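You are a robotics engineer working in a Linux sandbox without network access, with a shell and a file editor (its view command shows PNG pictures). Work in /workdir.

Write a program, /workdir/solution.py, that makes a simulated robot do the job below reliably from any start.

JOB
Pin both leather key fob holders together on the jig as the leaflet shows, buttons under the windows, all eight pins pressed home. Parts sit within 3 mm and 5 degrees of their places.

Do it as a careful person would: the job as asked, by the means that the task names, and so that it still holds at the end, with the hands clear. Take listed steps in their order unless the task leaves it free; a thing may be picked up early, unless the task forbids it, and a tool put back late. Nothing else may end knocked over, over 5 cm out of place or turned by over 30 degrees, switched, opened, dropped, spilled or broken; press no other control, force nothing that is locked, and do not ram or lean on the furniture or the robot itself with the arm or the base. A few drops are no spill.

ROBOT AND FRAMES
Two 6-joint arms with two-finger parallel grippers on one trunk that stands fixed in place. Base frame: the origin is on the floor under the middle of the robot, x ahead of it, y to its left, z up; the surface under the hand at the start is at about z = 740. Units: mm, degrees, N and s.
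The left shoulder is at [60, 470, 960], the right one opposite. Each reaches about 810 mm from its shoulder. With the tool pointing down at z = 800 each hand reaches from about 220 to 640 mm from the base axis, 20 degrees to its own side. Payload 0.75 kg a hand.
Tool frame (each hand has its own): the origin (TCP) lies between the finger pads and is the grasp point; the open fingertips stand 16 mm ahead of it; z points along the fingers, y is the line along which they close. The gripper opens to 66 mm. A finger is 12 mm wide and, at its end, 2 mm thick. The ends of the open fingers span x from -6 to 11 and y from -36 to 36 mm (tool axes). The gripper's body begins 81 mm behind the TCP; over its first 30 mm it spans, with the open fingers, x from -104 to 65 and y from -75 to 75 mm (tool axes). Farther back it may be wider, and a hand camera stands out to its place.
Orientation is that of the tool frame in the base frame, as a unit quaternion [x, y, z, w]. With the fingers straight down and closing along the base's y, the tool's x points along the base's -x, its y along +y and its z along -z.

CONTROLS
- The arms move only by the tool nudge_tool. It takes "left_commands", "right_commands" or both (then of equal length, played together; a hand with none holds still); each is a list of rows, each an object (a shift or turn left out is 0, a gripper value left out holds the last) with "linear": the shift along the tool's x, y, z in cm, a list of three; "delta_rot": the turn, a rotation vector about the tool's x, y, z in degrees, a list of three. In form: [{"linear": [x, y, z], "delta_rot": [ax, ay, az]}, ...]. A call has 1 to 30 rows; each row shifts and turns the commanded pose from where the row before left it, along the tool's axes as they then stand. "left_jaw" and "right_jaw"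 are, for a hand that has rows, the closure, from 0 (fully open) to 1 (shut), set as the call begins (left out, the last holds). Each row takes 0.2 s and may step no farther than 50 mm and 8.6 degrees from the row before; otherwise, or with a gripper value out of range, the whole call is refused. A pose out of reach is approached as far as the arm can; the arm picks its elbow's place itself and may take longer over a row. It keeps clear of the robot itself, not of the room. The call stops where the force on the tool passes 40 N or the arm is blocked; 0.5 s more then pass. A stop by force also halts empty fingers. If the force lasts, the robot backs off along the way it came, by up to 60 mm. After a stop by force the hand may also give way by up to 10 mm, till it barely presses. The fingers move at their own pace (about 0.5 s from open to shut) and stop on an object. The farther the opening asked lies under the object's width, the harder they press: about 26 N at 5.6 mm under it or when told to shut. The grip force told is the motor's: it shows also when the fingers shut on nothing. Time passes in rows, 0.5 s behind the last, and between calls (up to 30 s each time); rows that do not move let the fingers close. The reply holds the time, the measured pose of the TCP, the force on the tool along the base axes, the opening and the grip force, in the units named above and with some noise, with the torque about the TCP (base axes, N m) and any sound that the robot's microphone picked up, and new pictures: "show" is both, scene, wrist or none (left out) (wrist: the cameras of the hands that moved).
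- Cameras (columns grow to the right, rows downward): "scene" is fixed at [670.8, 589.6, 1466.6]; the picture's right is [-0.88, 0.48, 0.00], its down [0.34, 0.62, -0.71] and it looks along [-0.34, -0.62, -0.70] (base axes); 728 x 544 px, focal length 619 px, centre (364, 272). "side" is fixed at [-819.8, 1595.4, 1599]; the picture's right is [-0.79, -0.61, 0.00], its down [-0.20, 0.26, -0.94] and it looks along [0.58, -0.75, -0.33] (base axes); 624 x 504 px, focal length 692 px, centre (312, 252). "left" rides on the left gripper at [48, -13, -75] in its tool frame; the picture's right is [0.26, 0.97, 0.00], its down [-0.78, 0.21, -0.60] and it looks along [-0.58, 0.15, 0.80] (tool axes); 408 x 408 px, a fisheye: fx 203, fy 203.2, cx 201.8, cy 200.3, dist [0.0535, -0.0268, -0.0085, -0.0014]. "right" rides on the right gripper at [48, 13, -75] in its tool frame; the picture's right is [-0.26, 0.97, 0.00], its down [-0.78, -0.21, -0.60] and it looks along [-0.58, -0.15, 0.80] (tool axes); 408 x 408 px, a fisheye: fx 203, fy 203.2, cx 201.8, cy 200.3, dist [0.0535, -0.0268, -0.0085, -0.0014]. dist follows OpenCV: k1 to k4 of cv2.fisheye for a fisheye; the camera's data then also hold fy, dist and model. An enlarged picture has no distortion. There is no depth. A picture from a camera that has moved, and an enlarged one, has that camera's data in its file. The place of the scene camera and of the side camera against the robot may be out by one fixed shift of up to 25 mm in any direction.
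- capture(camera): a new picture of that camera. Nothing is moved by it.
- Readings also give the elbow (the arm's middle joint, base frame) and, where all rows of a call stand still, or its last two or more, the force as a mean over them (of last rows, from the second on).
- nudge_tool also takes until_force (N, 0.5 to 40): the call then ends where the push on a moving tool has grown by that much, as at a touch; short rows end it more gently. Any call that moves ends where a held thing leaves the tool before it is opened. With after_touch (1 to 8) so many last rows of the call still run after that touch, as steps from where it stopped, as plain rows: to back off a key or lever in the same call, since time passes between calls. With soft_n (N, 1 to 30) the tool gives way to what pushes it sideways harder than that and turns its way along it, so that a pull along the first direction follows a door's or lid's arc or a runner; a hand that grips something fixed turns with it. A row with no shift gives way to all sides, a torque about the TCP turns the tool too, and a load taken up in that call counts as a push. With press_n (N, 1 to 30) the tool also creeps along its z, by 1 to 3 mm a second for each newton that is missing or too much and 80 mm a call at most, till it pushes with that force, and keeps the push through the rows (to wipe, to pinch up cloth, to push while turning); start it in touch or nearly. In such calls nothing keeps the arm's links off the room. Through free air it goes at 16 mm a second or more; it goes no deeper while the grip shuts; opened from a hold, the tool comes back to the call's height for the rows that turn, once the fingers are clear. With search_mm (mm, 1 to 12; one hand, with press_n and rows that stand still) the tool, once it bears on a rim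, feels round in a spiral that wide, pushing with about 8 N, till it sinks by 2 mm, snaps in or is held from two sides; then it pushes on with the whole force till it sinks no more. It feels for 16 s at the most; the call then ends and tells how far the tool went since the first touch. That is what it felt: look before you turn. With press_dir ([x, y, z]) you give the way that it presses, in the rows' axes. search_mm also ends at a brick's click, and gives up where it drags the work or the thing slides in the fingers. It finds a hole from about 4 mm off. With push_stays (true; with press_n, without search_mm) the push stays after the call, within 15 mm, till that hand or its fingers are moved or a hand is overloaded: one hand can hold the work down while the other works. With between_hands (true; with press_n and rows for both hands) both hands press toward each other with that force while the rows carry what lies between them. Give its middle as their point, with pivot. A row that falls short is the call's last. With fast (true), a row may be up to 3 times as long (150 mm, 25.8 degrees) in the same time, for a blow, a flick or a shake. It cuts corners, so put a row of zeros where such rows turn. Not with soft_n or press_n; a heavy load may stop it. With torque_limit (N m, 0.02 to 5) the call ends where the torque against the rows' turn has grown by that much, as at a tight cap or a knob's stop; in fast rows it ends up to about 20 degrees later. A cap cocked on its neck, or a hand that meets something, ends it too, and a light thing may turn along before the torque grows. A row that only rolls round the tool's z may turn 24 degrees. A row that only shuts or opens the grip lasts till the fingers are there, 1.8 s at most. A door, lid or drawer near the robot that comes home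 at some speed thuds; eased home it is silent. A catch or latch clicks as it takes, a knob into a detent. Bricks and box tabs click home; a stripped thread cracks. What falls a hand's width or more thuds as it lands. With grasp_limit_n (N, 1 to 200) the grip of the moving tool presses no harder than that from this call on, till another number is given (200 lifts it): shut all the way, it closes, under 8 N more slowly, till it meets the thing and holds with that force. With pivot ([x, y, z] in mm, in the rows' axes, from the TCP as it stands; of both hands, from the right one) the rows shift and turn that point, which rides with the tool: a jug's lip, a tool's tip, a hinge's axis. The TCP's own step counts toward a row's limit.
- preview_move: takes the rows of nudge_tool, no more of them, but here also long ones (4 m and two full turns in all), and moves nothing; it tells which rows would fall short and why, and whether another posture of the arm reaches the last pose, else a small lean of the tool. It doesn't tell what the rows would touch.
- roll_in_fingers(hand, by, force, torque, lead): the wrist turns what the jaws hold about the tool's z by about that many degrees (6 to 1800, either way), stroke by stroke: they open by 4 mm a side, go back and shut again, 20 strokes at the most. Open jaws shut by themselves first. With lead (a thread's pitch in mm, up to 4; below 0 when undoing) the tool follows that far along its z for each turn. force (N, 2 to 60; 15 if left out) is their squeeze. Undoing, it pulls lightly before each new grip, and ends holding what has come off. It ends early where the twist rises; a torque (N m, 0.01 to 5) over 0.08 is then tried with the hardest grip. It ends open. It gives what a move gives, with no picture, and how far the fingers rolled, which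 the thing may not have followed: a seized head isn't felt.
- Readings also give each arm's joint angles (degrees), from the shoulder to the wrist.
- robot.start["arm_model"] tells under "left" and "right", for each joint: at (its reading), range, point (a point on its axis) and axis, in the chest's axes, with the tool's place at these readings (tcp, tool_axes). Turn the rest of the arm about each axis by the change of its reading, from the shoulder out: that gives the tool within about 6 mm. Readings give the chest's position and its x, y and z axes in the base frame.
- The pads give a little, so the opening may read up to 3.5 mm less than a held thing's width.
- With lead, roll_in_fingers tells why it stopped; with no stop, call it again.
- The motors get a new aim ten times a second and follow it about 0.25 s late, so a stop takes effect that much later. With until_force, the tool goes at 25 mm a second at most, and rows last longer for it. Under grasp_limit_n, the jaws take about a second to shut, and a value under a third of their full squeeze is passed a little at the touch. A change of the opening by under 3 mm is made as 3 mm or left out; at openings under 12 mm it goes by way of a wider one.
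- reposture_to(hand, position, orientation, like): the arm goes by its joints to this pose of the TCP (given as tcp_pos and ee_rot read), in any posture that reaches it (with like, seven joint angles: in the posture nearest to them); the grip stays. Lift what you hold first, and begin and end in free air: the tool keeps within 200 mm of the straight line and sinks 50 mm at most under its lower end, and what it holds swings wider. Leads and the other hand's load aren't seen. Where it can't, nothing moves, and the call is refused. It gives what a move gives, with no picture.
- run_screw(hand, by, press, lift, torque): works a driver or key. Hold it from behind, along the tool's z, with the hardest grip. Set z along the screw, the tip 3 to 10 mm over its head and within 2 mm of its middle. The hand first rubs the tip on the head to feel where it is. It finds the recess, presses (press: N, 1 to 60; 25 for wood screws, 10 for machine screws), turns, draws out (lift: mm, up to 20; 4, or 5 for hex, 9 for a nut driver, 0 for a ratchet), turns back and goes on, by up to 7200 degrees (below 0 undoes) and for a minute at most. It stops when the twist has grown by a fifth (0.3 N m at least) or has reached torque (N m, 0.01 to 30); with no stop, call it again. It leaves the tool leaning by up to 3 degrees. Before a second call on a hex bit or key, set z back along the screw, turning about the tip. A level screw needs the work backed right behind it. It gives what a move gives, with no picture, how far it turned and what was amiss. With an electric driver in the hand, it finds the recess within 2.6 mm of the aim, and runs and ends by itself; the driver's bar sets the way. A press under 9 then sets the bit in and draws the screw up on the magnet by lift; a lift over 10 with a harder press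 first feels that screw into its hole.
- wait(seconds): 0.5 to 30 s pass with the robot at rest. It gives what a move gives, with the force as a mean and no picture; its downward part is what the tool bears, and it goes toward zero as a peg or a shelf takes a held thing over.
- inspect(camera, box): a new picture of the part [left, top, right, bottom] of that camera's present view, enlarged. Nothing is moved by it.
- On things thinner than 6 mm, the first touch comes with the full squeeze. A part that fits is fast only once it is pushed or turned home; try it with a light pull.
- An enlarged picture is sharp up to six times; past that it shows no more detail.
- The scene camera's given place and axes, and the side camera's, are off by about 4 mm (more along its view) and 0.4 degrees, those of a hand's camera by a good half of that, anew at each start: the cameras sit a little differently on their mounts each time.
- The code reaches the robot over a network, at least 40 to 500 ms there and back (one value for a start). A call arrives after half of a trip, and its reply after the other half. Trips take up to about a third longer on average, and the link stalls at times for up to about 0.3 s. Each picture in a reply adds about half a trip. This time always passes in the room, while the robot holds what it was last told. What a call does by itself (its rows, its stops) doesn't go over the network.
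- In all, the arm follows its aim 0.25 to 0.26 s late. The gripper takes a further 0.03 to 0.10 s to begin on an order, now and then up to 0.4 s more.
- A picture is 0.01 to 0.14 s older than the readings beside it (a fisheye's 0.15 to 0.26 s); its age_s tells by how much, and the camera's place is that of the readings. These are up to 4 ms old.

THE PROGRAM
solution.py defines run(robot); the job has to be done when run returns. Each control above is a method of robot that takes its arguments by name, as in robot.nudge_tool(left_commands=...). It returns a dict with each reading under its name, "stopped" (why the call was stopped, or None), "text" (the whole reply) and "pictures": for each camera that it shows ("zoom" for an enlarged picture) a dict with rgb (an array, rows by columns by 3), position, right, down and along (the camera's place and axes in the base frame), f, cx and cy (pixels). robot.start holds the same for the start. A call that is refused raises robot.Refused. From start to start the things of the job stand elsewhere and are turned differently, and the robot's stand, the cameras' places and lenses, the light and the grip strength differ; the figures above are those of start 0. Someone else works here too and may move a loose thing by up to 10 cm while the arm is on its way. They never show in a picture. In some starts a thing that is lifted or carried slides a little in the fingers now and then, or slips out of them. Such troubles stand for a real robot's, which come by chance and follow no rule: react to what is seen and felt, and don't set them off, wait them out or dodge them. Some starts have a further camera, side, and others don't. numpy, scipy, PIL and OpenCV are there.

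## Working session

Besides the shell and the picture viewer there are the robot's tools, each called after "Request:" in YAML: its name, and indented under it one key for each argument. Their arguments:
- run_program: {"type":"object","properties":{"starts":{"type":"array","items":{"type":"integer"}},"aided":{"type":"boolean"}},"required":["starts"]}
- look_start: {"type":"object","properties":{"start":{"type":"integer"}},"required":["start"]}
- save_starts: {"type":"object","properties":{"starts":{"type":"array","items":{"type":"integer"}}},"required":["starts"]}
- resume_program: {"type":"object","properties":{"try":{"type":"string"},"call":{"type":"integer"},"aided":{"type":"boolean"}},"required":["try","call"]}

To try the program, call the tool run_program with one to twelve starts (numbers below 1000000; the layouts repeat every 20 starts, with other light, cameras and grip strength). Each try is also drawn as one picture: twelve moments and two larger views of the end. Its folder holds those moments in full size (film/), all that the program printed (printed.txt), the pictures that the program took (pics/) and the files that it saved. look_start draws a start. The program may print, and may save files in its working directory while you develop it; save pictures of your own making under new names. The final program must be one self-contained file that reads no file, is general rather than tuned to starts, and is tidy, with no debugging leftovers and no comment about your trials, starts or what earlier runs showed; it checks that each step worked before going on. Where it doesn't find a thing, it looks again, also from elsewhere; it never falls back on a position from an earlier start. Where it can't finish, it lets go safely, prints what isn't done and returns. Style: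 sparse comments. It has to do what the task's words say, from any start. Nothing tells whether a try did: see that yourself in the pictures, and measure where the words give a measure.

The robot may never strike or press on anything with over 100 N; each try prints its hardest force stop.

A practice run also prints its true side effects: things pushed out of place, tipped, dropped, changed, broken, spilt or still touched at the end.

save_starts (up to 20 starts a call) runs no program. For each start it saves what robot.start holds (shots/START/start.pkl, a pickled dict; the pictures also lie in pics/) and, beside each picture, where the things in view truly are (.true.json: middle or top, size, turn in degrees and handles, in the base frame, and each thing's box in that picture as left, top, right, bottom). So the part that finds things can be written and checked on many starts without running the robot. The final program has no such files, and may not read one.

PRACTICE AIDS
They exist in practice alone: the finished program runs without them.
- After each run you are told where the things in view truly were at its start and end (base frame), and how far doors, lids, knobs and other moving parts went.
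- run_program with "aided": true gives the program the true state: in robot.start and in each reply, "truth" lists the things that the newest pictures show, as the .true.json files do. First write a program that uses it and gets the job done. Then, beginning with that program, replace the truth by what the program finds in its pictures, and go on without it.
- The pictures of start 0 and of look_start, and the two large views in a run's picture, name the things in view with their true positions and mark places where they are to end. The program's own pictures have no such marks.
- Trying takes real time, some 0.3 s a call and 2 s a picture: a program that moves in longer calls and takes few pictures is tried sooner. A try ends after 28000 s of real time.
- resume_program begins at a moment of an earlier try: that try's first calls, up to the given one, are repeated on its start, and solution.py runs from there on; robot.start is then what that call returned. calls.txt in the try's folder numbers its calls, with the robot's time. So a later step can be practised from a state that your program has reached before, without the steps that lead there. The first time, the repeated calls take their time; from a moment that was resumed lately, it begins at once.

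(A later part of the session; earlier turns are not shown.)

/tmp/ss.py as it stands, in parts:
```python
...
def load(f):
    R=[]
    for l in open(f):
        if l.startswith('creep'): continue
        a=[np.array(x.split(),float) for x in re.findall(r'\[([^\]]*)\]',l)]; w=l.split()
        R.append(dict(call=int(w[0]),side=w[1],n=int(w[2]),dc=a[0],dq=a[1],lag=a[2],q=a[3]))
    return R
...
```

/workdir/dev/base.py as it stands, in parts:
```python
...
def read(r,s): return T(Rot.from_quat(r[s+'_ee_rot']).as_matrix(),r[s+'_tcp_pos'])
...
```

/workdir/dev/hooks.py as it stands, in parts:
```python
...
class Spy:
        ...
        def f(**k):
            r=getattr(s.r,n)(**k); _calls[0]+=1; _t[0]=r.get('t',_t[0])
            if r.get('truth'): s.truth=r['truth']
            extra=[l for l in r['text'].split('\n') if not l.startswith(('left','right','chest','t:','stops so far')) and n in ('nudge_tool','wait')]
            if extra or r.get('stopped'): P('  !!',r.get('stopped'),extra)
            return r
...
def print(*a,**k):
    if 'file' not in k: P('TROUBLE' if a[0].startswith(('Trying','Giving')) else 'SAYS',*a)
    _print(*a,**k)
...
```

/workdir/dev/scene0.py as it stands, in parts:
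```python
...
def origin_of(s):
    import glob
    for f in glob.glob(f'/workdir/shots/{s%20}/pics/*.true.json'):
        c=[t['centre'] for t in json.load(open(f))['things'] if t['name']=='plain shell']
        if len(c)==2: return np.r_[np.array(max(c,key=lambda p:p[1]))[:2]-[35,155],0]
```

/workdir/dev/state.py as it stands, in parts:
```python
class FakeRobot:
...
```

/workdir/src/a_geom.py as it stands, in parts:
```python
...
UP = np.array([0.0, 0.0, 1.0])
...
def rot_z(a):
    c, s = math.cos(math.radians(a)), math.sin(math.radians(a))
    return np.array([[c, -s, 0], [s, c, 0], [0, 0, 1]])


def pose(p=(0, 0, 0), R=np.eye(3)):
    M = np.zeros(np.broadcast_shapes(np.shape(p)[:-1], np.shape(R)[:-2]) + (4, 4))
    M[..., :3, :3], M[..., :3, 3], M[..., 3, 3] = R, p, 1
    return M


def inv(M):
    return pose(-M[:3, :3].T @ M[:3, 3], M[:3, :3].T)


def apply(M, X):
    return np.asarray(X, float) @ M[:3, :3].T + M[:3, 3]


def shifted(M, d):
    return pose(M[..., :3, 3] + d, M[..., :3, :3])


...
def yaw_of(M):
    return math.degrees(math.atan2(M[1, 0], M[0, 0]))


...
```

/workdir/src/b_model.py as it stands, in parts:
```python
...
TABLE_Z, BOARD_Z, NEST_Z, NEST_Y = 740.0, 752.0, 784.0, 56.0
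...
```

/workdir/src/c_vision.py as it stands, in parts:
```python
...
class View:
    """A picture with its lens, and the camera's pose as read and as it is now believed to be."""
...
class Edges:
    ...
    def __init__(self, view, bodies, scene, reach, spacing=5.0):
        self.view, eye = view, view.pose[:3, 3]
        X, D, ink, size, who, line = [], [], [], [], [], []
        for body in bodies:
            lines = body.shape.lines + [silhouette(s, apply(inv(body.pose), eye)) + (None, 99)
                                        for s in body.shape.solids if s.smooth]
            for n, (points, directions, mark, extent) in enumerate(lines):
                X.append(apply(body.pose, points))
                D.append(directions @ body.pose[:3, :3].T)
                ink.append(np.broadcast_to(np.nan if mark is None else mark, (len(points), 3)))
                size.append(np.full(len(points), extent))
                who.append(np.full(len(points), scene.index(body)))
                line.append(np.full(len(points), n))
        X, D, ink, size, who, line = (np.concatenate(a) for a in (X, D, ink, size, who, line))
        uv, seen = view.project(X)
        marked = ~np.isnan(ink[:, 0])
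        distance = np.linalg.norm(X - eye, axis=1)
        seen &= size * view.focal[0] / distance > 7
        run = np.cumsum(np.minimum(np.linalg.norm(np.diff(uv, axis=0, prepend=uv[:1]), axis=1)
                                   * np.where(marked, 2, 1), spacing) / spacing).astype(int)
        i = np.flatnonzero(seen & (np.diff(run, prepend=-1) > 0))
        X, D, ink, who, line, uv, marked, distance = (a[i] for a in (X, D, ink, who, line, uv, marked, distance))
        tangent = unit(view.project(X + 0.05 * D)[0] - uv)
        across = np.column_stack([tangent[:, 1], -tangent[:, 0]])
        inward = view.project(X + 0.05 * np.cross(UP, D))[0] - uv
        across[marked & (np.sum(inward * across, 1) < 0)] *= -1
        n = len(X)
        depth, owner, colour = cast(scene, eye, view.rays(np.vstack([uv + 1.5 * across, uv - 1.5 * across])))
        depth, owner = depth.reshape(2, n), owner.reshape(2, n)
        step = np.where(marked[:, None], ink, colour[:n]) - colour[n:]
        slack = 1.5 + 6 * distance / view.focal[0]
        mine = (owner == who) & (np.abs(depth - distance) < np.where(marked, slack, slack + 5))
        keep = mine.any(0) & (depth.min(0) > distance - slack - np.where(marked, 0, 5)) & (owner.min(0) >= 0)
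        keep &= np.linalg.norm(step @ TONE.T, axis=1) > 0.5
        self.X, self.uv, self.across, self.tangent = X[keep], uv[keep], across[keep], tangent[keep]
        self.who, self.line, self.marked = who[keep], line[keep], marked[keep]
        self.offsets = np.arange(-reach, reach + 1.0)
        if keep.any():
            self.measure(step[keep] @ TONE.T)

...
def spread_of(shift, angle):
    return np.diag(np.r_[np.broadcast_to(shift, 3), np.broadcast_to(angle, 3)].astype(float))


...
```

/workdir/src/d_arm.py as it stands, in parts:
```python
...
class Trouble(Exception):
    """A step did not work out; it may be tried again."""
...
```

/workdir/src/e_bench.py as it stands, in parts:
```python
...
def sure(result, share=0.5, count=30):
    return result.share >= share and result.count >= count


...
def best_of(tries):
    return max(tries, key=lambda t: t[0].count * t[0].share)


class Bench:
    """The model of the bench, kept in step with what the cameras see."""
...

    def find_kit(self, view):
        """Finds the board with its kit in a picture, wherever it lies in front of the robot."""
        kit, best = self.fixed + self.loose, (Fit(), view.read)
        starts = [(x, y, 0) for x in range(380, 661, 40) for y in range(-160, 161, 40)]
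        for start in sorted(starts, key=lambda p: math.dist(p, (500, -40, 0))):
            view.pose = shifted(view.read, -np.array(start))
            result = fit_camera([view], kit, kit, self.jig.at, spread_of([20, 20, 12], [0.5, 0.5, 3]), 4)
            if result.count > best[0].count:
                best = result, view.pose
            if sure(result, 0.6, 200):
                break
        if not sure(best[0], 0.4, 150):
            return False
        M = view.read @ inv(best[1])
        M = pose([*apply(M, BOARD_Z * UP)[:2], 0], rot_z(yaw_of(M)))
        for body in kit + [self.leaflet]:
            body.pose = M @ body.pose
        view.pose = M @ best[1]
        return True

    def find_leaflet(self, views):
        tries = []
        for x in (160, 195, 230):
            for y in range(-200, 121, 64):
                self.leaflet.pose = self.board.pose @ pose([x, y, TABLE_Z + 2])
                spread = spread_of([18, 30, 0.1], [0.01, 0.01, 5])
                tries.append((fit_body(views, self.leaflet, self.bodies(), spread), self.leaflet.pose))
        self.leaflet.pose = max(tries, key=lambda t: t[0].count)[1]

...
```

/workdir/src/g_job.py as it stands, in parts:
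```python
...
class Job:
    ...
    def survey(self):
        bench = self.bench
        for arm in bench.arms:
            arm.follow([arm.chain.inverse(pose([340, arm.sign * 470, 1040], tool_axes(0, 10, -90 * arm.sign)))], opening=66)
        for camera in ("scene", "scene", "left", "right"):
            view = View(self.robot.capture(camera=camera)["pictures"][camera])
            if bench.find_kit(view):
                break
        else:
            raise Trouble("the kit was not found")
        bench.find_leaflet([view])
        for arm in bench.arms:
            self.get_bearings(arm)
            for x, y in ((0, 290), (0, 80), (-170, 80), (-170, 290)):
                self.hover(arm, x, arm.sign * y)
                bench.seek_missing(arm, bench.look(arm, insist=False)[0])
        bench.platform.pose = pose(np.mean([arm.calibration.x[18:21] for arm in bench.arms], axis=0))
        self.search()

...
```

View /tmp/a.png

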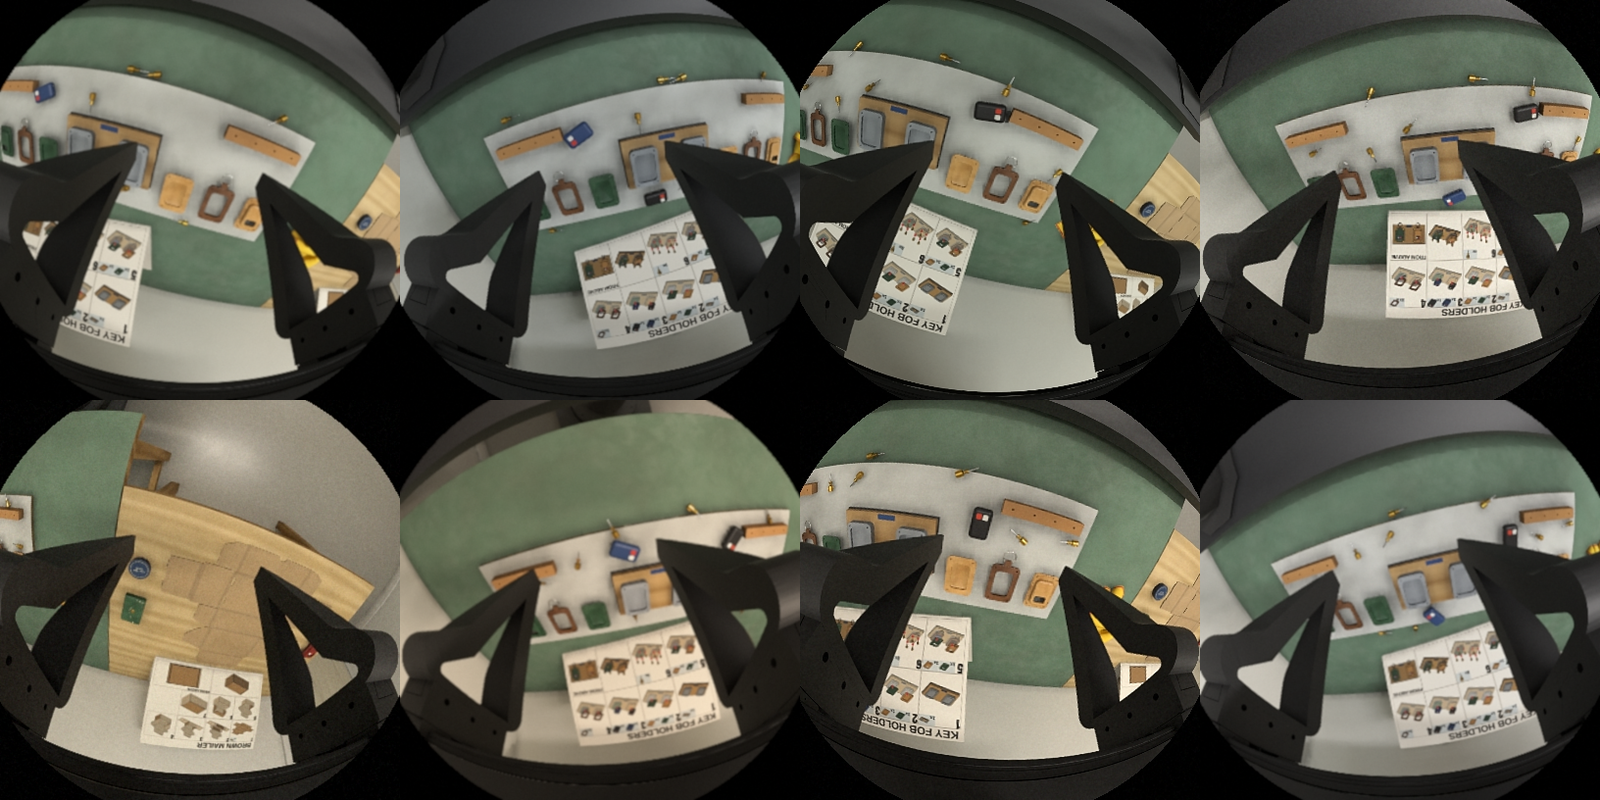

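```bash
cd /workdir; python - <<'E'
def sub(p,a,b):
    s=open(p).read(); assert s.count(a)==1,(p,a,s.count(a)); open(p,'w').write(s.replace(a,b))
s=open('src/e_bench.py').read()
a=s.index('    def find_kit(self, view):'); b=s.index('    def find_leaflet')
s=s[:a]+'''    def find_kit(self, views):
        """Finds the board with its kit, wherever it lies in front of the robot; the fixed cameras are trusted most."""
        kit, found, likely = self.fixed + self.loose, [], (500, -40, 0)
        starts = [np.array([x, y, 0]) for x in range(380, 661, 40) for y in range(-160, 161, 40)]
        for view in views:
            tilt, tries = 0.5 if view.dist is None else 3, []
            for start in sorted(starts, key=lambda p: math.dist(p, likely)):
                view.pose = shifted(view.read, -start)
                result = fit_camera([view], kit, kit, self.jig.at, spread_of([20, 20, 12], [tilt, tilt, 3]), 4)
                tries.append((result, view.pose))
                if sure(result, 0.6, 200):
                    break
            result, view.pose = best_of(tries)
            if sure(result, 0.4, 150):
                found.append((result.share - tilt / 10, view))
                likely = (view.read @ inv(view.pose))[:3, 3] * [1, 1, 0]
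        if not found:
            raise Trouble("the kit was not found")
        best = max(found, key=lambda f: f[0])[1]
        M = best.read @ inv(best.pose)
        M = pose([*apply(M, BOARD_Z * UP)[:2], 0], rot_z(yaw_of(M)))
        for thing in kit + views:
            thing.pose = M @ thing.pose
        self.find_leaflet([view for _, view in found])

'''+s[b:]
open('src/e_bench.py','w').write(s)
sub('src/g_job.py','''        for camera in ("scene", "scene", "left", "right"):
            view = View(self.robot.capture(camera=camera)["pictures"][camera])
            if bench.find_kit(view):
                break
        else:
            raise Trouble("the kit was not found")
        bench.find_leaflet([view])
''','''        pictures = [self.robot.start["pictures"][camera] for camera in ("scene", "left", "right")]
        bench.find_kit([View(p) for p in pictures + [self.robot.capture(camera="scene")["pictures"]["scene"]]])
''')
sub('src/c_vision.py','''        X, D, ink, size, who, line = [], [], [], [], [], []''','''        X, D, ink, size, who = [], [], [], [], []''')
sub('src/c_vision.py','''            for n, (points, directions, mark, extent) in enumerate(lines):''','''            for points, directions, mark, extent in lines:''')
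sub('src/c_vision.py','''                line.append(np.full(len(points), n))
        X, D, ink, size, who, line = (np.concatenate(a) for a in (X, D, ink, size, who, line))''','''        X, D, ink, size, who = (np.concatenate(a) for a in (X, D, ink, size, who))''')
sub('src/c_vision.py','''        X, D, ink, who, line, uv, marked, distance = (a[i] for a in (X, D, ink, who, line, uv, marked, distance))''','''        X, D, ink, who, uv, marked, distance = (a[i] for a in (X, D, ink, who, uv, marked, distance))''')
sub('src/c_vision.py','''        self.who, self.line, self.marked = who[keep], line[keep], marked[keep]
        self.offsets = np.arange(-reach, reach + 1.0)''','''        self.marked, self.offsets = marked[keep], np.arange(-reach, reach + 1.0)''')
E
cat > /tmp/t7.py <<'E'
_fc=fit_camera; L=[]
def fit_camera(v,*a,**k):
    r=_fc(v,*a,**k); L.append((id(v[0]),r)); return r
for n in map(int,sys.argv[1:]):
  out=[]
  for cams in (('scene','left','right'),('scene',),('left','right')):
    R=FakeRobot(n); b=Bench(R); vs=[View(R.start['pictures'][c]) for c in cams]; del L[:]; t=time.time()
    try: b.find_kit(vs)
    except Trouble as e: out.append('FAIL'); continue
    M=inv(b.board.pose)@b.leaflet.pose
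    fs=[[r for i,r in L if i==id(v)] for v in vs]
    out.append('%s %.1f leaf %s %.0f %s %.0fs'%((b.board.at-origin_of(n))[:2].round(),yaw_of(b.board.pose),M[:2,3].round(),yaw_of(M),['%d:%.2f'%(len(f),max(f,key=lambda r:r.count*r.share).share) for f in fs] if len(cams)==3 else '',time.time()-t))
  print(n,' | '.join(out),flush=True)
E
(dev/x.sh /tmp/t7.py 0 1 2 3 4 5 6 7 8 9 > /tmp/o1.txt 2>&1 &  dev/x.sh /tmp/t7.py 10 11 12 13 14 15 16 17 18 19 > /tmp/o2.txt 2>&1; wait); cat /tmp/o1.txt /tmp/o2.txt
```

```text
0 [12. -8.] 0.0 leaf [201. -92.] 10 ['1:0.84', '1:0.72', '6:0.70'] 5s | [12. -8.] 0.0 leaf [200. -91.] 10  1s | [ 8. 21.] -3.2 leaf [201. -82.] 9  2s
1 [ 4. -6.] 0.1 leaf [172. -16.] 10 ['1:0.83', '1:0.67', '1:0.81'] 3s | [ 4. -6.] 0.1 leaf [169.  -9.] 10  1s | [-13.  -3.] -0.6 leaf [171.  -2.] 10  2s
2 [  3. -10.] 0.2 leaf [157. -68.] 3 ['1:0.86', '1:0.62', '72:0.59'] 16s | [  3. -10.] 0.2 leaf [158. -68.] 3  2s | [-28.  13.] -0.2 leaf [154. -54.] 1  13s
3 [-1. -7.] -0.2 leaf [ 192. -118.] 7 ['1:0.75', '1:0.71', '3:0.63'] 4s | [-1. -7.] -0.2 leaf [ 192. -118.] 7  2s | [10. 27.] 3.6 leaf [ 192. -118.] 7  2s
4 [ 8. 10.] 0.2 leaf [189. -80.] -6 ['1:0.84', '1:0.67', '1:0.68'] 4s | [ 8. 10.] 0.2 leaf [191. -81.] -6  2s | [ 8. -1.] 1.7 leaf [189. -65.] -8  1s
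5 [ 16. -14.] -0.1 leaf [184.  24.] -6 ['1:0.84', '1:0.81', '1:0.63'] 3s | [ 16. -14.] -0.1 leaf [184.  24.] -6  1s | [-25.   2.] -5.8 leaf [182.  40.] -8  1s
6 [ -9. -17.] -0.3 leaf [ 172. -100.] -1 ['1:0.86', '1:0.73', '6:0.87'] 4s | [ -9. -17.] -0.3 leaf [ 173. -101.] -1  3s | [-12.  -3.] 2.8 leaf [171. -85.] -2  3s
7 [-0. 16.] 0.1 leaf [170.  -5.] 3 ['1:0.83', '1:0.66', '1:0.82'] 4s | [-0. 16.] 0.1 leaf [170.  -5.] 3  1s | [-9. -2.] 0.6 leaf [172.   6.] 2  1s
8 [-7.  6.] -0.1 leaf [193. -61.] -4 ['1:0.83', '1:0.72', '72:0.55'] 19s | [-7.  6.] -0.1 leaf [194. -62.] -4  1s | [ 1. -1.] -1.4 leaf [192. -60.] -5  18s
9 [-23.   3.] -0.1 leaf [156. -41.] 4 ['1:0.87', '1:0.69', '1:0.69'] 4s | [-23.   3.] -0.1 leaf [155. -38.] 4  1s | [-7.  3.] 2.2 leaf [157. -41.] 3  1s
10 [ 4. 11.] -0.1 leaf [187.  -7.] 7 ['1:0.87', '1:0.68', '1:0.77'] 4s | [ 4. 11.] -0.1 leaf [187.  -7.] 7  2s | [-30.  12.] 3.8 leaf [185.   6.] 6  1s
11 [-15.  14.] -0.2 leaf [182. -32.] -4 ['1:0.83', '1:0.62', '4:0.77'] 3s | [-15.  14.] -0.2 leaf [181. -30.] -4  1s | [-31.  12.] 5.1 leaf [181. -32.] -4  2s
12 [-7.  9.] 0.1 leaf [156.  21.] 3 ['1:0.91', '1:0.74', '1:0.92'] 3s | [-7.  9.] 0.1 leaf [157.   6.] 3  3s | [-21.  -3.] 3.9 leaf [157.  22.] 3  2s
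13 [-2. 15.] 0.3 leaf [ 171. -102.] 7 ['1:0.95', '72:0.33', '72:0.56'] 25s | [-2. 15.] 0.3 leaf [ 171. -102.] 7  2s | [-15. -27.] -1.5 leaf [170. -91.] 7  20s
14 [16. -1.] 0.3 leaf [195.  -7.] 0 ['1:0.82', '72:0.58', '5:0.61'] 15s | [16. -1.] 0.3 leaf [194.  -4.] 0  1s | [10. -8.] -4.5 leaf [196.  -9.] 0  15s
15 [-12.   9.] 0.4 leaf [201. -19.] 10 ['1:0.83', '1:0.68', '72:0.59'] 16s | [-12.   9.] 0.4 leaf [201. -19.] 9  1s | [-1.  9.] 0.7 leaf [198.  -7.] 10  11s
16 [14.  1.] -0.2 leaf [205.   3.] -4 ['1:0.79', '72:0.54', '72:0.52'] 13s | [14.  1.] -0.2 leaf [205.   3.] -4  1s | [-9.  0.] 1.9 leaf [205.   6.] -4  12s
17 [  9. -11.] 0.1 leaf [188.  38.] -8 ['1:0.82', '8:0.60', '72:0.54'] 7s | [  9. -11.] 0.1 leaf [190.  23.] -6  0s | [ 0. 11.] -3.1 leaf [189.  39.] -8  6s
18 [ -9. -10.] 0.0 leaf [199. -84.] -5 ['1:0.83', '1:0.70', '1:0.70'] 1s | [ -9. -10.] 0.0 leaf [198. -84.] -5  1s | [12.  3.] 1.4 leaf [200. -74.] -5  1s
19 [-2. 18.] -0.2 leaf [200.  -9.] -16 ['1:0.82', '72:0.58', '3:0.65'] 6s | [-2. 18.] -0.2 leaf [200. -24.] -13  0s | [-18.  14.] 2.0 leaf [200.  -8.] -15  6s
```

```bash
cd /workdir; python - <<'E'
import json
d=json.load(open('shots/5/pics/000_scene.true.json'))
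print(d.keys()); 
for t in d['things'][:5]+d['things'][-3:]: print(t)
E
grep -n "truth" dev/*.py | head -20
```

```text
dict_keys(['time_s', 'things'])
{'name': 'plain shell', 'centre': [505.0, 120.0, 763.0], 'size': [88.0, 58.0, 9.0], 'yaw': 0.0, 'tilt': 0, 'foot_top_z': [759.0, 767.0], 'box': [254, 302, 327, 345]}
{'name': 'car remote', 'centre': [360.0, 133.0, 761.0], 'size': [58.0, 35.0, 19.0], 'yaw': 102.0, 'tilt': 0, 'foot_top_z': [752.0, 771.0], 'box': [379, 336, 408, 376]}
{'name': 'ring welt', 'centre': [489.0, 208.0, 761.0], 'size': [121.0, 58.0, 5.0], 'yaw': 0.0, 'tilt': 0, 'foot_top_z': [759.0, 764.0], 'box': [226, 351, 325, 401]}
{'name': 'window shell', 'centre': [505.0, 296.0, 765.0], 'size': [88.0, 58.0, 12.0], 'yaw': 0.0, 'tilt': 0, 'foot_top_z': [759.0, 771.0], 'box': [194, 407, 279, 464]}
{'name': 'plain shell', 'centre': [505.0, -190.0, 763.0], 'size': [88.0, 58.0, 9.0], 'yaw': 0.0, 'tilt': 0, 'foot_top_z': [759.0, 767.0], 'box': [328, 177, 386, 205]}
{'name': 'stitching pin', 'centre': [429.0, -203.0, 758.0], 'size': [12.0, 12.0, 41.0], 'yaw': -76.0, 'tilt': 90, 'foot_top_z': [750.0, 765.0], 'box': [391, 194, 416, 202]}
{'name': 'stitching pin', 'centre': [392.0, -331.0, 758.0], 'size': [12.0, 12.0, 41.0], 'yaw': 20.0, 'tilt': 90, 'foot_top_z': [750.0, 765.0]}
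{'name': 'stitching pin', 'centre': [302.0, -180.0, 752.0], 'size': [12.0, 12.0, 41.0], 'yaw': -167.0, 'tilt': 108, 'foot_top_z': [738.0, 765.0], 'box': [468, 213, 489, 233]}
dev/hooks.py:31:    def __init__(s,r): s.r=r; s.start=r.start; s.Refused=r.Refused; s.truth=r.start.get('truth')
dev/hooks.py:35:            if r.get('truth'): s.truth=r['truth']
dev/state.py:28:def truth_things(n):
dev/state.py:39:    rem=[t for t in truth_things(n) if t['name']=='car remote']
dev/state.py:42:    for t in truth_things(n):
```

```bash
cd /workdir; ls; ls runs; wc -l src/*.py dev/*; cat dev/mk.sh
```

```text
dev
pics
runs
shots
solution.py
src
start0
002_start5
003_start0
004_start0
005_start0
006_start19
006_start4
006_start8
007_start0
008_start21
009_start0
009_start21
010_start22
011_start0
012_start0
012_start1
012_start11
012_start12
012_start13
012_start15
012_start2
012_start3
012_start4
012_start7
013_start0
014_start0
015_start0
016_start0
017_start0
018_start0
019_start0
020_start0
021_start1
021_start2
022_start1
022_start3
022_start4
023_start1
023_start4
024_start1
024_start4
025_start1
026_start1
026_start3
026_start4
027_start1
028_start1
029_start1
030_start1
031_start1
032_start1
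033_start1
034_start0
034_start1
034_start13
034_start3
034_start4
035_start0
035_start13
036_start10
036_start14
036_start16
036_start5
036_start6
036_start9
   111 src/a_geom.py
   296 src/b_model.py
   275 src/c_vision.py
   343 src/d_arm.py
   271 src/e_bench.py
   263 src/f_plan.py
   470 src/g_job.py
    32 dev/armsim.py
    57 dev/ba.py
    36 dev/base.py
    18 dev/cam.py
    10 dev/dbg.py
    10 dev/e_all.py
    24 dev/e_desc.py
    25 dev/e_flat.py
    10 dev/e_id.py
    34 dev/e_move.py
    15 dev/e_move2.py
    17 dev/e_move3.py
    22 dev/e_noise.py
    54 dev/e_pin.py
    31 dev/e_pin2.py
    37 dev/e_press.py
    19 dev/e_stiff.py
     8 dev/e_survey.py
    62 dev/fitfinger.py
    37 dev/fitpin.py
    38 dev/fitrem.py
   180 dev/hooks.py
    28 dev/kin.py
    97 dev/lib0.py
    19 dev/lint.py
     3 dev/mk.sh
    11 dev/mont.py
    14 dev/ortho.txt
    11 dev/plot.py
     7 dev/res.sh
     9 dev/scat.py
    11 dev/scene0.py
    52 dev/state.py
     3 dev/x.sh
  3070 total
#!/bin/bash
# build solution.py from the src modules plus an experiment
cd /workdir; cat src/[a-${UPTO:-z}]_*.py "$@" > solution.py; python -c "import ast;ast.parse(open('solution.py').read())"
```

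```bash
cd /workdir; cat src/a_geom.py src/b_model.py
```

```text
"""Pins two leather key fob holders together on their jig.

Millimetres and degrees throughout. The arms' readings are only a first guess: every grasp and
every placing is steered by fitting a 3D model of the kit to the hand cameras' pictures.
"""
import copy
import functools
import math
import re

import cv2
import numpy as np
from scipy.spatial import ConvexHull
from scipy.spatial.transform import Rotation

UP = np.array([0.0, 0.0, 1.0])


# ---------------------------------------------------------------- geometry

def unit(v):
    v = np.asarray(v, float)
    return v / (np.linalg.norm(v, axis=-1, keepdims=True) + 1e-12)


def turn(v):
    return cv2.Rodrigues(np.radians(np.asarray(v, float)))[0]


def turn_of(R):
    return np.degrees(Rotation.from_matrix(R).as_rotvec())


def rot_y(a):
    c, s = math.cos(math.radians(a)), math.sin(math.radians(a))
    return np.array([[c, 0, s], [0, 1, 0], [-s, 0, c]])


def rot_z(a):
    c, s = math.cos(math.radians(a)), math.sin(math.radians(a))
    return np.array([[c, -s, 0], [s, c, 0], [0, 0, 1]])


def pose(p=(0, 0, 0), R=np.eye(3)):
    M = np.zeros(np.broadcast_shapes(np.shape(p)[:-1], np.shape(R)[:-2]) + (4, 4))
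    M[..., :3, :3], M[..., :3, 3], M[..., 3, 3] = R, p, 1
    return M


def inv(M):
    return pose(-M[:3, :3].T @ M[:3, 3], M[:3, :3].T)


def apply(M, X):
    return np.asarray(X, float) @ M[:3, :3].T + M[:3, 3]


def shifted(M, d):
    return pose(M[..., :3, 3] + d, M[..., :3, :3])


def twist(x, centre):
    """The motion that turns by x[3:] about centre and shifts by x[:3]."""
    R = turn(x[3:])
    return pose(centre + x[:3] - R @ centre, R)


def gap_between(A, B):
    """Shift and turn that lead from pose A to pose B, in base axes."""
    return np.r_[B[:3, 3] - A[:3, 3], turn_of(B[:3, :3] @ A[:3, :3].T)]


def yaw_of(M):
    return math.degrees(math.atan2(M[1, 0], M[0, 0]))


def lean_of(M):
    return math.degrees(math.acos(np.clip(M[2, 2], -1, 1)))


def frame_along(z):
    z = unit(z)
    x = unit(np.cross(UP, z)) if abs(z[2]) < 0.99 else unit(np.cross([0, 1, 0], z))
    return np.column_stack([x, np.cross(z, x), z])


def outline(a, b, r, z, centre=(0, 0), n=6):
    """A rounded rectangle of half sizes a and b, anticlockwise."""
    pts = []
    for k, (sx, sy) in enumerate(((1, 1), (-1, 1), (-1, -1), (1, -1))):
        for t in (np.linspace(0, 90, n + 1) if r > 0 else [45]):
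            t = math.radians(t + 90 * k)
            pts.append([centre[0] + sx * (a - r) + r * math.cos(t), centre[1] + sy * (b - r) + r * math.sin(t), z])
    pts = np.array(pts)
    return pts[np.linalg.norm(pts - np.roll(pts, 1, 0), axis=1) > 1e-6]


def ring(r, z, centre=(0, 0), n=24):
    t = np.arange(n) * 2 * np.pi / n
    return np.column_stack([centre[0] + r * np.cos(t), centre[1] + r * np.sin(t), np.full(n, float(z))])


def along_loop(loop, step):
    """Evenly spaced points on a closed line, and its direction at each."""
    seg = np.roll(loop, -1, 0) - loop
    length = np.linalg.norm(seg, axis=1)
    ends = np.r_[0, np.cumsum(length)]
    n = max(8, int(round(ends[-1] / step)))
    s = (np.arange(n) + 0.5) * ends[-1] / n
    i = np.searchsorted(ends, s) - 1
    return loop[i] + seg[i] * ((s - ends[i]) / length[i])[:, None], unit(seg[i])


# ---------------------------------------------------------------- the kit's shapes

# Colours as a share of the board's.
COLOURS = {
    "board": (1, 1, 1), "table": (.5, .6, .52), "wood": (.78, .6, .42), "ply": (.7, .55, .35),
    "nest": (.7, .72, .77), "label": (.33, .4, .55), "tan": (1, .76, .49), "green": (.28, .41, .31),
    "brown": (.6, .42, .33), "rack": (.97, .72, .48), "black": (.2, .2, .2), "blue": (.26, .33, .5),
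    "red": (1.15, .4, .3), "white": (1.25, 1.25, 1.25), "brass": (.8, .6, .24), "steel": (.85, .85, .85),
    "finger": (.15, .15, .15), "paper": (1.35, 1.3, 1.2)}
LOG_COLOUR = {name: np.log(c) for name, c in COLOURS.items()}

TABLE_Z, BOARD_Z, NEST_Z, NEST_Y = 740.0, 752.0, 784.0, 56.0
BOARD_X, BOARD_Y = (-165.0, 115.0), 380.0
HOLES = [(x, y) for x in (36.5, -36.5) for y in (21.5, -21.5)]
FLANGE, WELT = 2.5, 5.0
LAYERS = {"plain shell": 1.2, "remote": 6.8, "welt": 3.4, "window shell": 8.7}
LEATHER = {1: "tan", -1: "green"}
REMOTE = {1: "black", -1: "blue"}
PIN_RADIUS, PIN_TOP, PIN_COLLAR, PIN_TIP = 6.1, 6.5, -16.0, -34.5
PAD = np.array([3.5, 0.0, 16.0])  # middle of the fingertips' ends, in tool axes


def planes_of(points):
    eq = ConvexHull(points).equations
    eq = eq[np.unique(np.round(eq, 3) + 0.0, axis=0, return_index=True)[1]]
    return eq[:, :3], -eq[:, 3]


def prism(a, b, r, z0, z1, centre=(0, 0)):
    return np.vstack([outline(a, b, r, z0, centre, 3), outline(a, b, r, z1, centre, 3)])


class Solid:
    """A convex piece, perhaps with a convex pocket. A smooth one is seen by its silhouette."""

    def __init__(self, points, colour, pocket=None, smooth=False):
        self.points, self.colour, self.smooth = np.array(points, float), colour, smooth
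        self.normals, self.offsets = planes_of(self.points)
        self.pocket = None if pocket is None else planes_of(pocket)
        self.centre = (self.points.min(0) + self.points.max(0)) / 2
        self.radius = np.linalg.norm(self.points - self.centre, axis=1).max()

    def hit(self, origin, rays):
        """Distance along each ray to this solid (inf for a miss) and the normal there."""
        near, far, face, _ = clip_rays(self.normals, self.offsets, origin, rays)
        normal = self.normals[face]
        if self.pocket is not None:
            p_near, p_far, _, p_face = clip_rays(*self.pocket, origin, rays)
            inside = (p_near < near) & (p_far > near)
            near = np.where(inside, p_far, near)
            normal = np.where(inside[:, None], -self.pocket[0][p_face], normal)
        return np.where((near < far) & (near > 0), near, np.inf), normal


def clip_rays(normals, offsets, origin, rays):
    slope = rays @ normals.T
    slope[np.abs(slope) < 1e-9] = 1e-9
    t = (offsets - normals @ origin) / slope
    entering, leaving = np.where(slope < 0, t, -np.inf), np.where(slope > 0, t, np.inf)
    i, j, rows = entering.argmax(1), leaving.argmin(1), np.arange(len(rays))
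    return entering[rows, i], leaving[rows, j], i, j


class Shape:
    """Solids, and the lines on them that show as edges. A line with an ink encloses a flat mark.

    The bulk, where given, is what the hands keep off in place of the solids.
    """

    def __init__(self):
        self.solids, self.lines, self.bulk = [], [], None

    def add(self, solid):
        self.solids.append(solid)
        return self

    def line(self, loop, ink=None, step=1.0):
        points, directions = along_loop(loop, step)
        self.lines.append((points, directions, ink, np.linalg.norm(np.ptp(loop, axis=0))))
        return self

    def block(self, a, b, r, z0, z1, colour, centre=(0, 0), pocket=None, foot=True, step=1.0):
        cut = None if pocket is None else prism(*pocket[:3], pocket[3], z1 + 1, centre)
        self.add(Solid(prism(a, b, r, z0, z1, centre), colour, cut))
        self.line(outline(a, b, r, z1, centre), step=step)
        if foot:
            self.line(outline(a, b, r, z0, centre), step=step)
        if pocket is not None:
            self.line(outline(*pocket[:3], z1, centre), step=step)
        return self

    def holes(self, places, z, colour, r=1.6):
        for place in places:
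            self.line(ring(r, z, place), LOG_COLOUR[colour] - 0.8, 0.5)
        return self


def platform_shape():
    return Shape().add(Solid(box((-300, 205), (-620, 620), (TABLE_Z, 845)), "finger"))


def board_shape():
    middle, half = sum(BOARD_X) / 2, (BOARD_X[1] - BOARD_X[0]) / 2
    s = Shape().add(Solid(prism(700, 900, 0, TABLE_Z - 20, TABLE_Z), "table"))
    s.block(half, BOARD_Y, 0, BOARD_Z - 0.3, BOARD_Z, "board", (middle, 0), foot=False, step=3)
    return s.add(Solid(prism(half, BOARD_Y, 0, TABLE_Z, BOARD_Z - 0.3, (middle, 0)), "ply"))


def rack_shape():
    s = Shape().block(12, 74, 0, 0, 21.2, "rack", foot=False, step=2)
    return s.holes([(0, y) for y in (-57, -19, 19, 57)], 21.2, "rack", 1.7)


def rests_shape():
    """The blocks that the leather parts lie on at first."""
    s = Shape()
    for k in (1, -1):
        s.block(20, 12, 0, BOARD_Z, 759, "rack", (35, 155.3 * k), foot=False, step=2)
        for x, y in ((-1.5, 243.3), (71.5, 243.3), (-1.5, 331.3), (71.5, 331.3)):
            s.block(4, 14.7, 0, BOARD_Z, 759, "rack", (x, y * k), foot=False, step=2)
    return s


def jig_shape():
    """Its origin lies between the nests, level with their tops."""
    s = Shape().block(60, 100, 0, -31, -27.5, "black", (-6, 0), step=2)
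    s.add(Solid(np.vstack([prism(58.6, 98.6, 0, -27.5, -16, (-6, 0)), outline(57, 97, 0, -14.2, (-6, 0))]),
                "wood", smooth=True))
    s.line(outline(5.2, 18.4, 0, -13.7, (-56, 0)), LOG_COLOUR["label"])
    for y in (NEST_Y, -NEST_Y):
        s.block(44, 29, 10, -14, 0, "nest", (0, y), (32.8, 21.3, 8, -6.5))
        s.holes([(hx, y + hy) for hx, hy in HOLES], 0, "nest", 1.5)
    return s


def plain_shape(colour):
    s = Shape().block(44, 29, 10, 0, FLANGE, colour, pocket=(29.7, 18.2, 7, -3.3))
    boss = np.vstack([prism(32.25, 20.75, 8, -4.5, 0), outline(30.75, 19.25, 7, -6, n=3)])
    s.add(Solid(boss, colour, prism(29.7, 18.2, 7, -3.3, 1)))
    return s.holes(HOLES, FLANGE, colour)


def welt_shape():
    s = Shape().block(44, 29, 10, 0, WELT, "brown", pocket=(29.7, 18.2, 7, -1))
    s.block(8, 7, 3, 0, WELT, "brown", (-48, 0)).holes(HOLES, WELT, "brown")
    s.bulk = [solid.points for solid in s.solids] + [ring(13, WELT, (-64, 0))]
    return s


def window_shape(colour):
    s = Shape().block(44, 29, 10, 0, FLANGE, colour).holes(HOLES, FLANGE, colour)
    dome = np.vstack([prism(32.25, 20.75, 8, FLANGE, 10), outline(30.25, 18.75, 7, 12, n=3)])
    s.add(Solid(dome, colour, prism(8.1, 13, 4, 0, 13, (14.8, 0))))
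    return s.line(outline(8.1, 13, 4, 11.7, (14.8, 0)))


def remote_shape(colour):
    body = [outline(22.1 + 6.9 * math.cos(t), 10.5 + 6.9 * math.cos(t), 0.7 + 6.9 * math.cos(t),
                    side * (2 + 6.9 * math.sin(t)), n=5)
            for side in (1, -1) for t in np.radians(np.linspace(0, 90, 6))]
    s = Shape().add(Solid(np.vstack(body), colour, smooth=True))
    for y, ink in ((5.67, "red"), (-5.67, "white")):
        s.line(outline(5.05, 4.6, 2.4, 9.6, (14.6, y)), LOG_COLOUR[ink], 0.7)
    return s


def pin_shape():
    """Its z runs from the tip to the head, its origin is the middle of the head."""
    s = Shape()
    head = [(5.15, PIN_TOP), (6, 5.5), (PIN_RADIUS, 4.5), (PIN_RADIUS, -4.8), (5.7, -5.8), (2.8, -7.7)]
    for colour, profile in (("brass", head), ("brass", [(2.75, -7.7), (2.75, -11.9)]),
                            ("brass", [(2.75, -11.9), (3.85, -13.7), (3.85, PIN_COLLAR)]),
                            ("steel", [(1.12, PIN_COLLAR), (1.12, -29.7), (0.12, PIN_TIP)])):
        s.add(Solid(np.vstack([ring(r, z, n=20) for r, z in profile]), colour, smooth=True))
    return s


def leaflet_shape():
    """Its origin is the middle of its lower edge."""
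    lean = pose(R=rot_y(30))
    s = Shape().add(Solid(apply(lean, box((0, 2), (-218, 218), (0, 291))), "paper"))
    s.line(apply(lean, [[0, -218, 0], [0, 218, 0], [0, 218, 291], [0, -218, 291]]), step=4)
    s.bulk = [apply(lean, box((-12, 2), (-235, 235), (z, z + 8))) for z in range(0, 310, 8)]
    return s


def box(xs, ys, zs):
    return np.array([[x, y, z] for x in xs for y in ys for z in zs], float)


def finger_shape(side):
    """In tool axes, for shut jaws; the first solid is the wedge that grips."""
    def section(back):
        return box((PAD[0] + 5 + 0.2 * back, PAD[0] - 5 - 0.35 * back),
                   (side * (0.1 * back - 0.13), side * (1.5 + 0.455 * back)), [PAD[2] - back])
    s = Shape().add(Solid(np.vstack([section(0), section(62)]), "finger", smooth=True))
    knuckle = [[20 + 11.5 * math.cos(t), side * y, -53 + 11.5 * math.sin(t)] for t in np.arange(10) * np.pi / 5
               for y in (7, 34)]
    return s.add(Solid(np.vstack([knuckle, box((-29, 27), (side * 6, side * 34), (-48, -80))]), "finger"))


def palm_shape(side):
    s = Shape().add(Solid(box((-24, 27), (-77, 77), (-78, -104)), "finger"))
    s.add(Solid(box((-35, 35), (-35, 35), (-104, -230)), "finger"))
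    s.add(Solid([[x, y, z] for y in (-28, 28) for x, z in ((-107, -96), (-122, -124), (-80, -146), (-20, -130),
                                                           (-20, -100))], "finger"))
    return s.add(Solid(box((27, 64), (-13 * side - 13, -13 * side + 13), (-70, -100)), "finger"))


class Body:
    def __init__(self, kind, shape, place, side=0):
        self.kind, self.shape, self.pose, self.side = kind, shape, place, side

    def __str__(self):
        return f"{self.shape.solids[0].colour} {self.kind}"

    @property
    def at(self):
        return self.pose[:3, 3]


def corners_of(body, margin=0.0):
    points = np.vstack([solid.points for solid in body.shape.solids])
    return apply(body.pose, box(*zip(points.min(0) - margin, points.max(0) + margin)))


def surface_of(solids, step=1.5):
    points = []
    for solid in solids:
        for corner in solid.points[ConvexHull(solid.points).simplices]:
            n = int(np.ptp(corner, axis=0).max() / step) + 1
            a, b = np.triu_indices(n + 1)
            points.append(np.column_stack([a, b - a, n - b]) / n @ corner)
    return np.vstack(points)


# ---------------------------------------------------------------- keeping clear

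MARGINS = np.array([1, 2, 3, 5, 8, 12, 18, 26])


@functools.lru_cache(None)
def rind_of(shape):
    points = surface_of(shape.solids)
    return points[np.unique(np.floor(points / 2.5), axis=0, return_index=True)[1]]


@functools.lru_cache(None)
def skin_of(shape):
    """Points over a part of the hand, closer together near the fingertips, each with its margin's number."""
    points = surface_of(shape.solids)
    level = np.searchsorted(MARGINS, np.minimum(0.4 + 0.06 * np.linalg.norm(points - PAD, axis=1), 8))
    cells = np.column_stack([np.floor(points / (1.2 + 1.3 * MARGINS[level])[:, None]), level])
    order = np.argsort(-np.linalg.norm(points - points.mean(0), axis=1))
    keep = order[np.unique(cells[order], axis=0, return_index=True)[1]]
    return points[keep], level[keep]


class Terrain:
    """The height of whatever stands at each place, as it is and grown by a range of margins."""
    CORNER, SIZE = np.array([0, -700]), (900, 1400)

    def __init__(self, bodies):
        self.height = np.full(self.SIZE, TABLE_Z, np.float32)
        hulls = [apply(b.pose, points) for b in bodies for points in b.shape.bulk or [s.points for s in b.shape.solids]]
        for hull in sorted(hulls, key=lambda h: h[:, 2].max()):
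            edge = cv2.convexHull(np.rint((hull[:, :2] - self.CORNER)[:, ::-1]).astype(np.int32))
            cv2.fillConvexPoly(self.height, edge, float(hull[:, 2].max()))

    def grown(self):
        maps = [self.height]
        for step in np.diff(MARGINS, prepend=0):
            maps.append(cv2.dilate(maps[-1], cv2.getStructuringElement(cv2.MORPH_ELLIPSE, (2 * step + 1,) * 2)))
        return np.array(maps[1:])

    def under(self, points, level=None):
        cell = np.clip(np.rint(points[..., :2] - self.CORNER).astype(int), 0, np.array(self.SIZE) - 1)
        i, j = cell[..., 0], cell[..., 1]
        return self.height[i, j] if level is None else self.grown[level, i, j]

    def clearance(self, arm, T, opening, wider=0, load=()):
        """How far the hand at each pose may sink before it comes within its margins of something."""
        parts = [skin_of(body.shape) for body in arm.fingers + [arm.palm]]
        parts.append((np.reshape(load, (-1, 3)), np.full(len(load), 2)))
        points, level = (np.concatenate(a) for a in zip(*parts))
        spread = np.repeat([f.side / 2 for f in arm.fingers] + [0, 0], [len(part[0]) for part in parts])
        opening, gaps = np.broadcast_to(opening, len(T)), [np.zeros(0)]
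        for k in range(0, len(T), 200):
            M = T[k:k + 200]
            X = points @ np.swapaxes(M[:, :3, :3], 1, 2) + M[:, None, :3, 3]
            X += np.outer(opening[k:k + 200], spread)[..., None] * M[:, None, :3, 1]
            gaps.append((X[..., 2] - self.under(X, np.minimum(level + wider, 7)) - 0.6 * MARGINS[level]).min(1))
        return np.concatenate(gaps)
```

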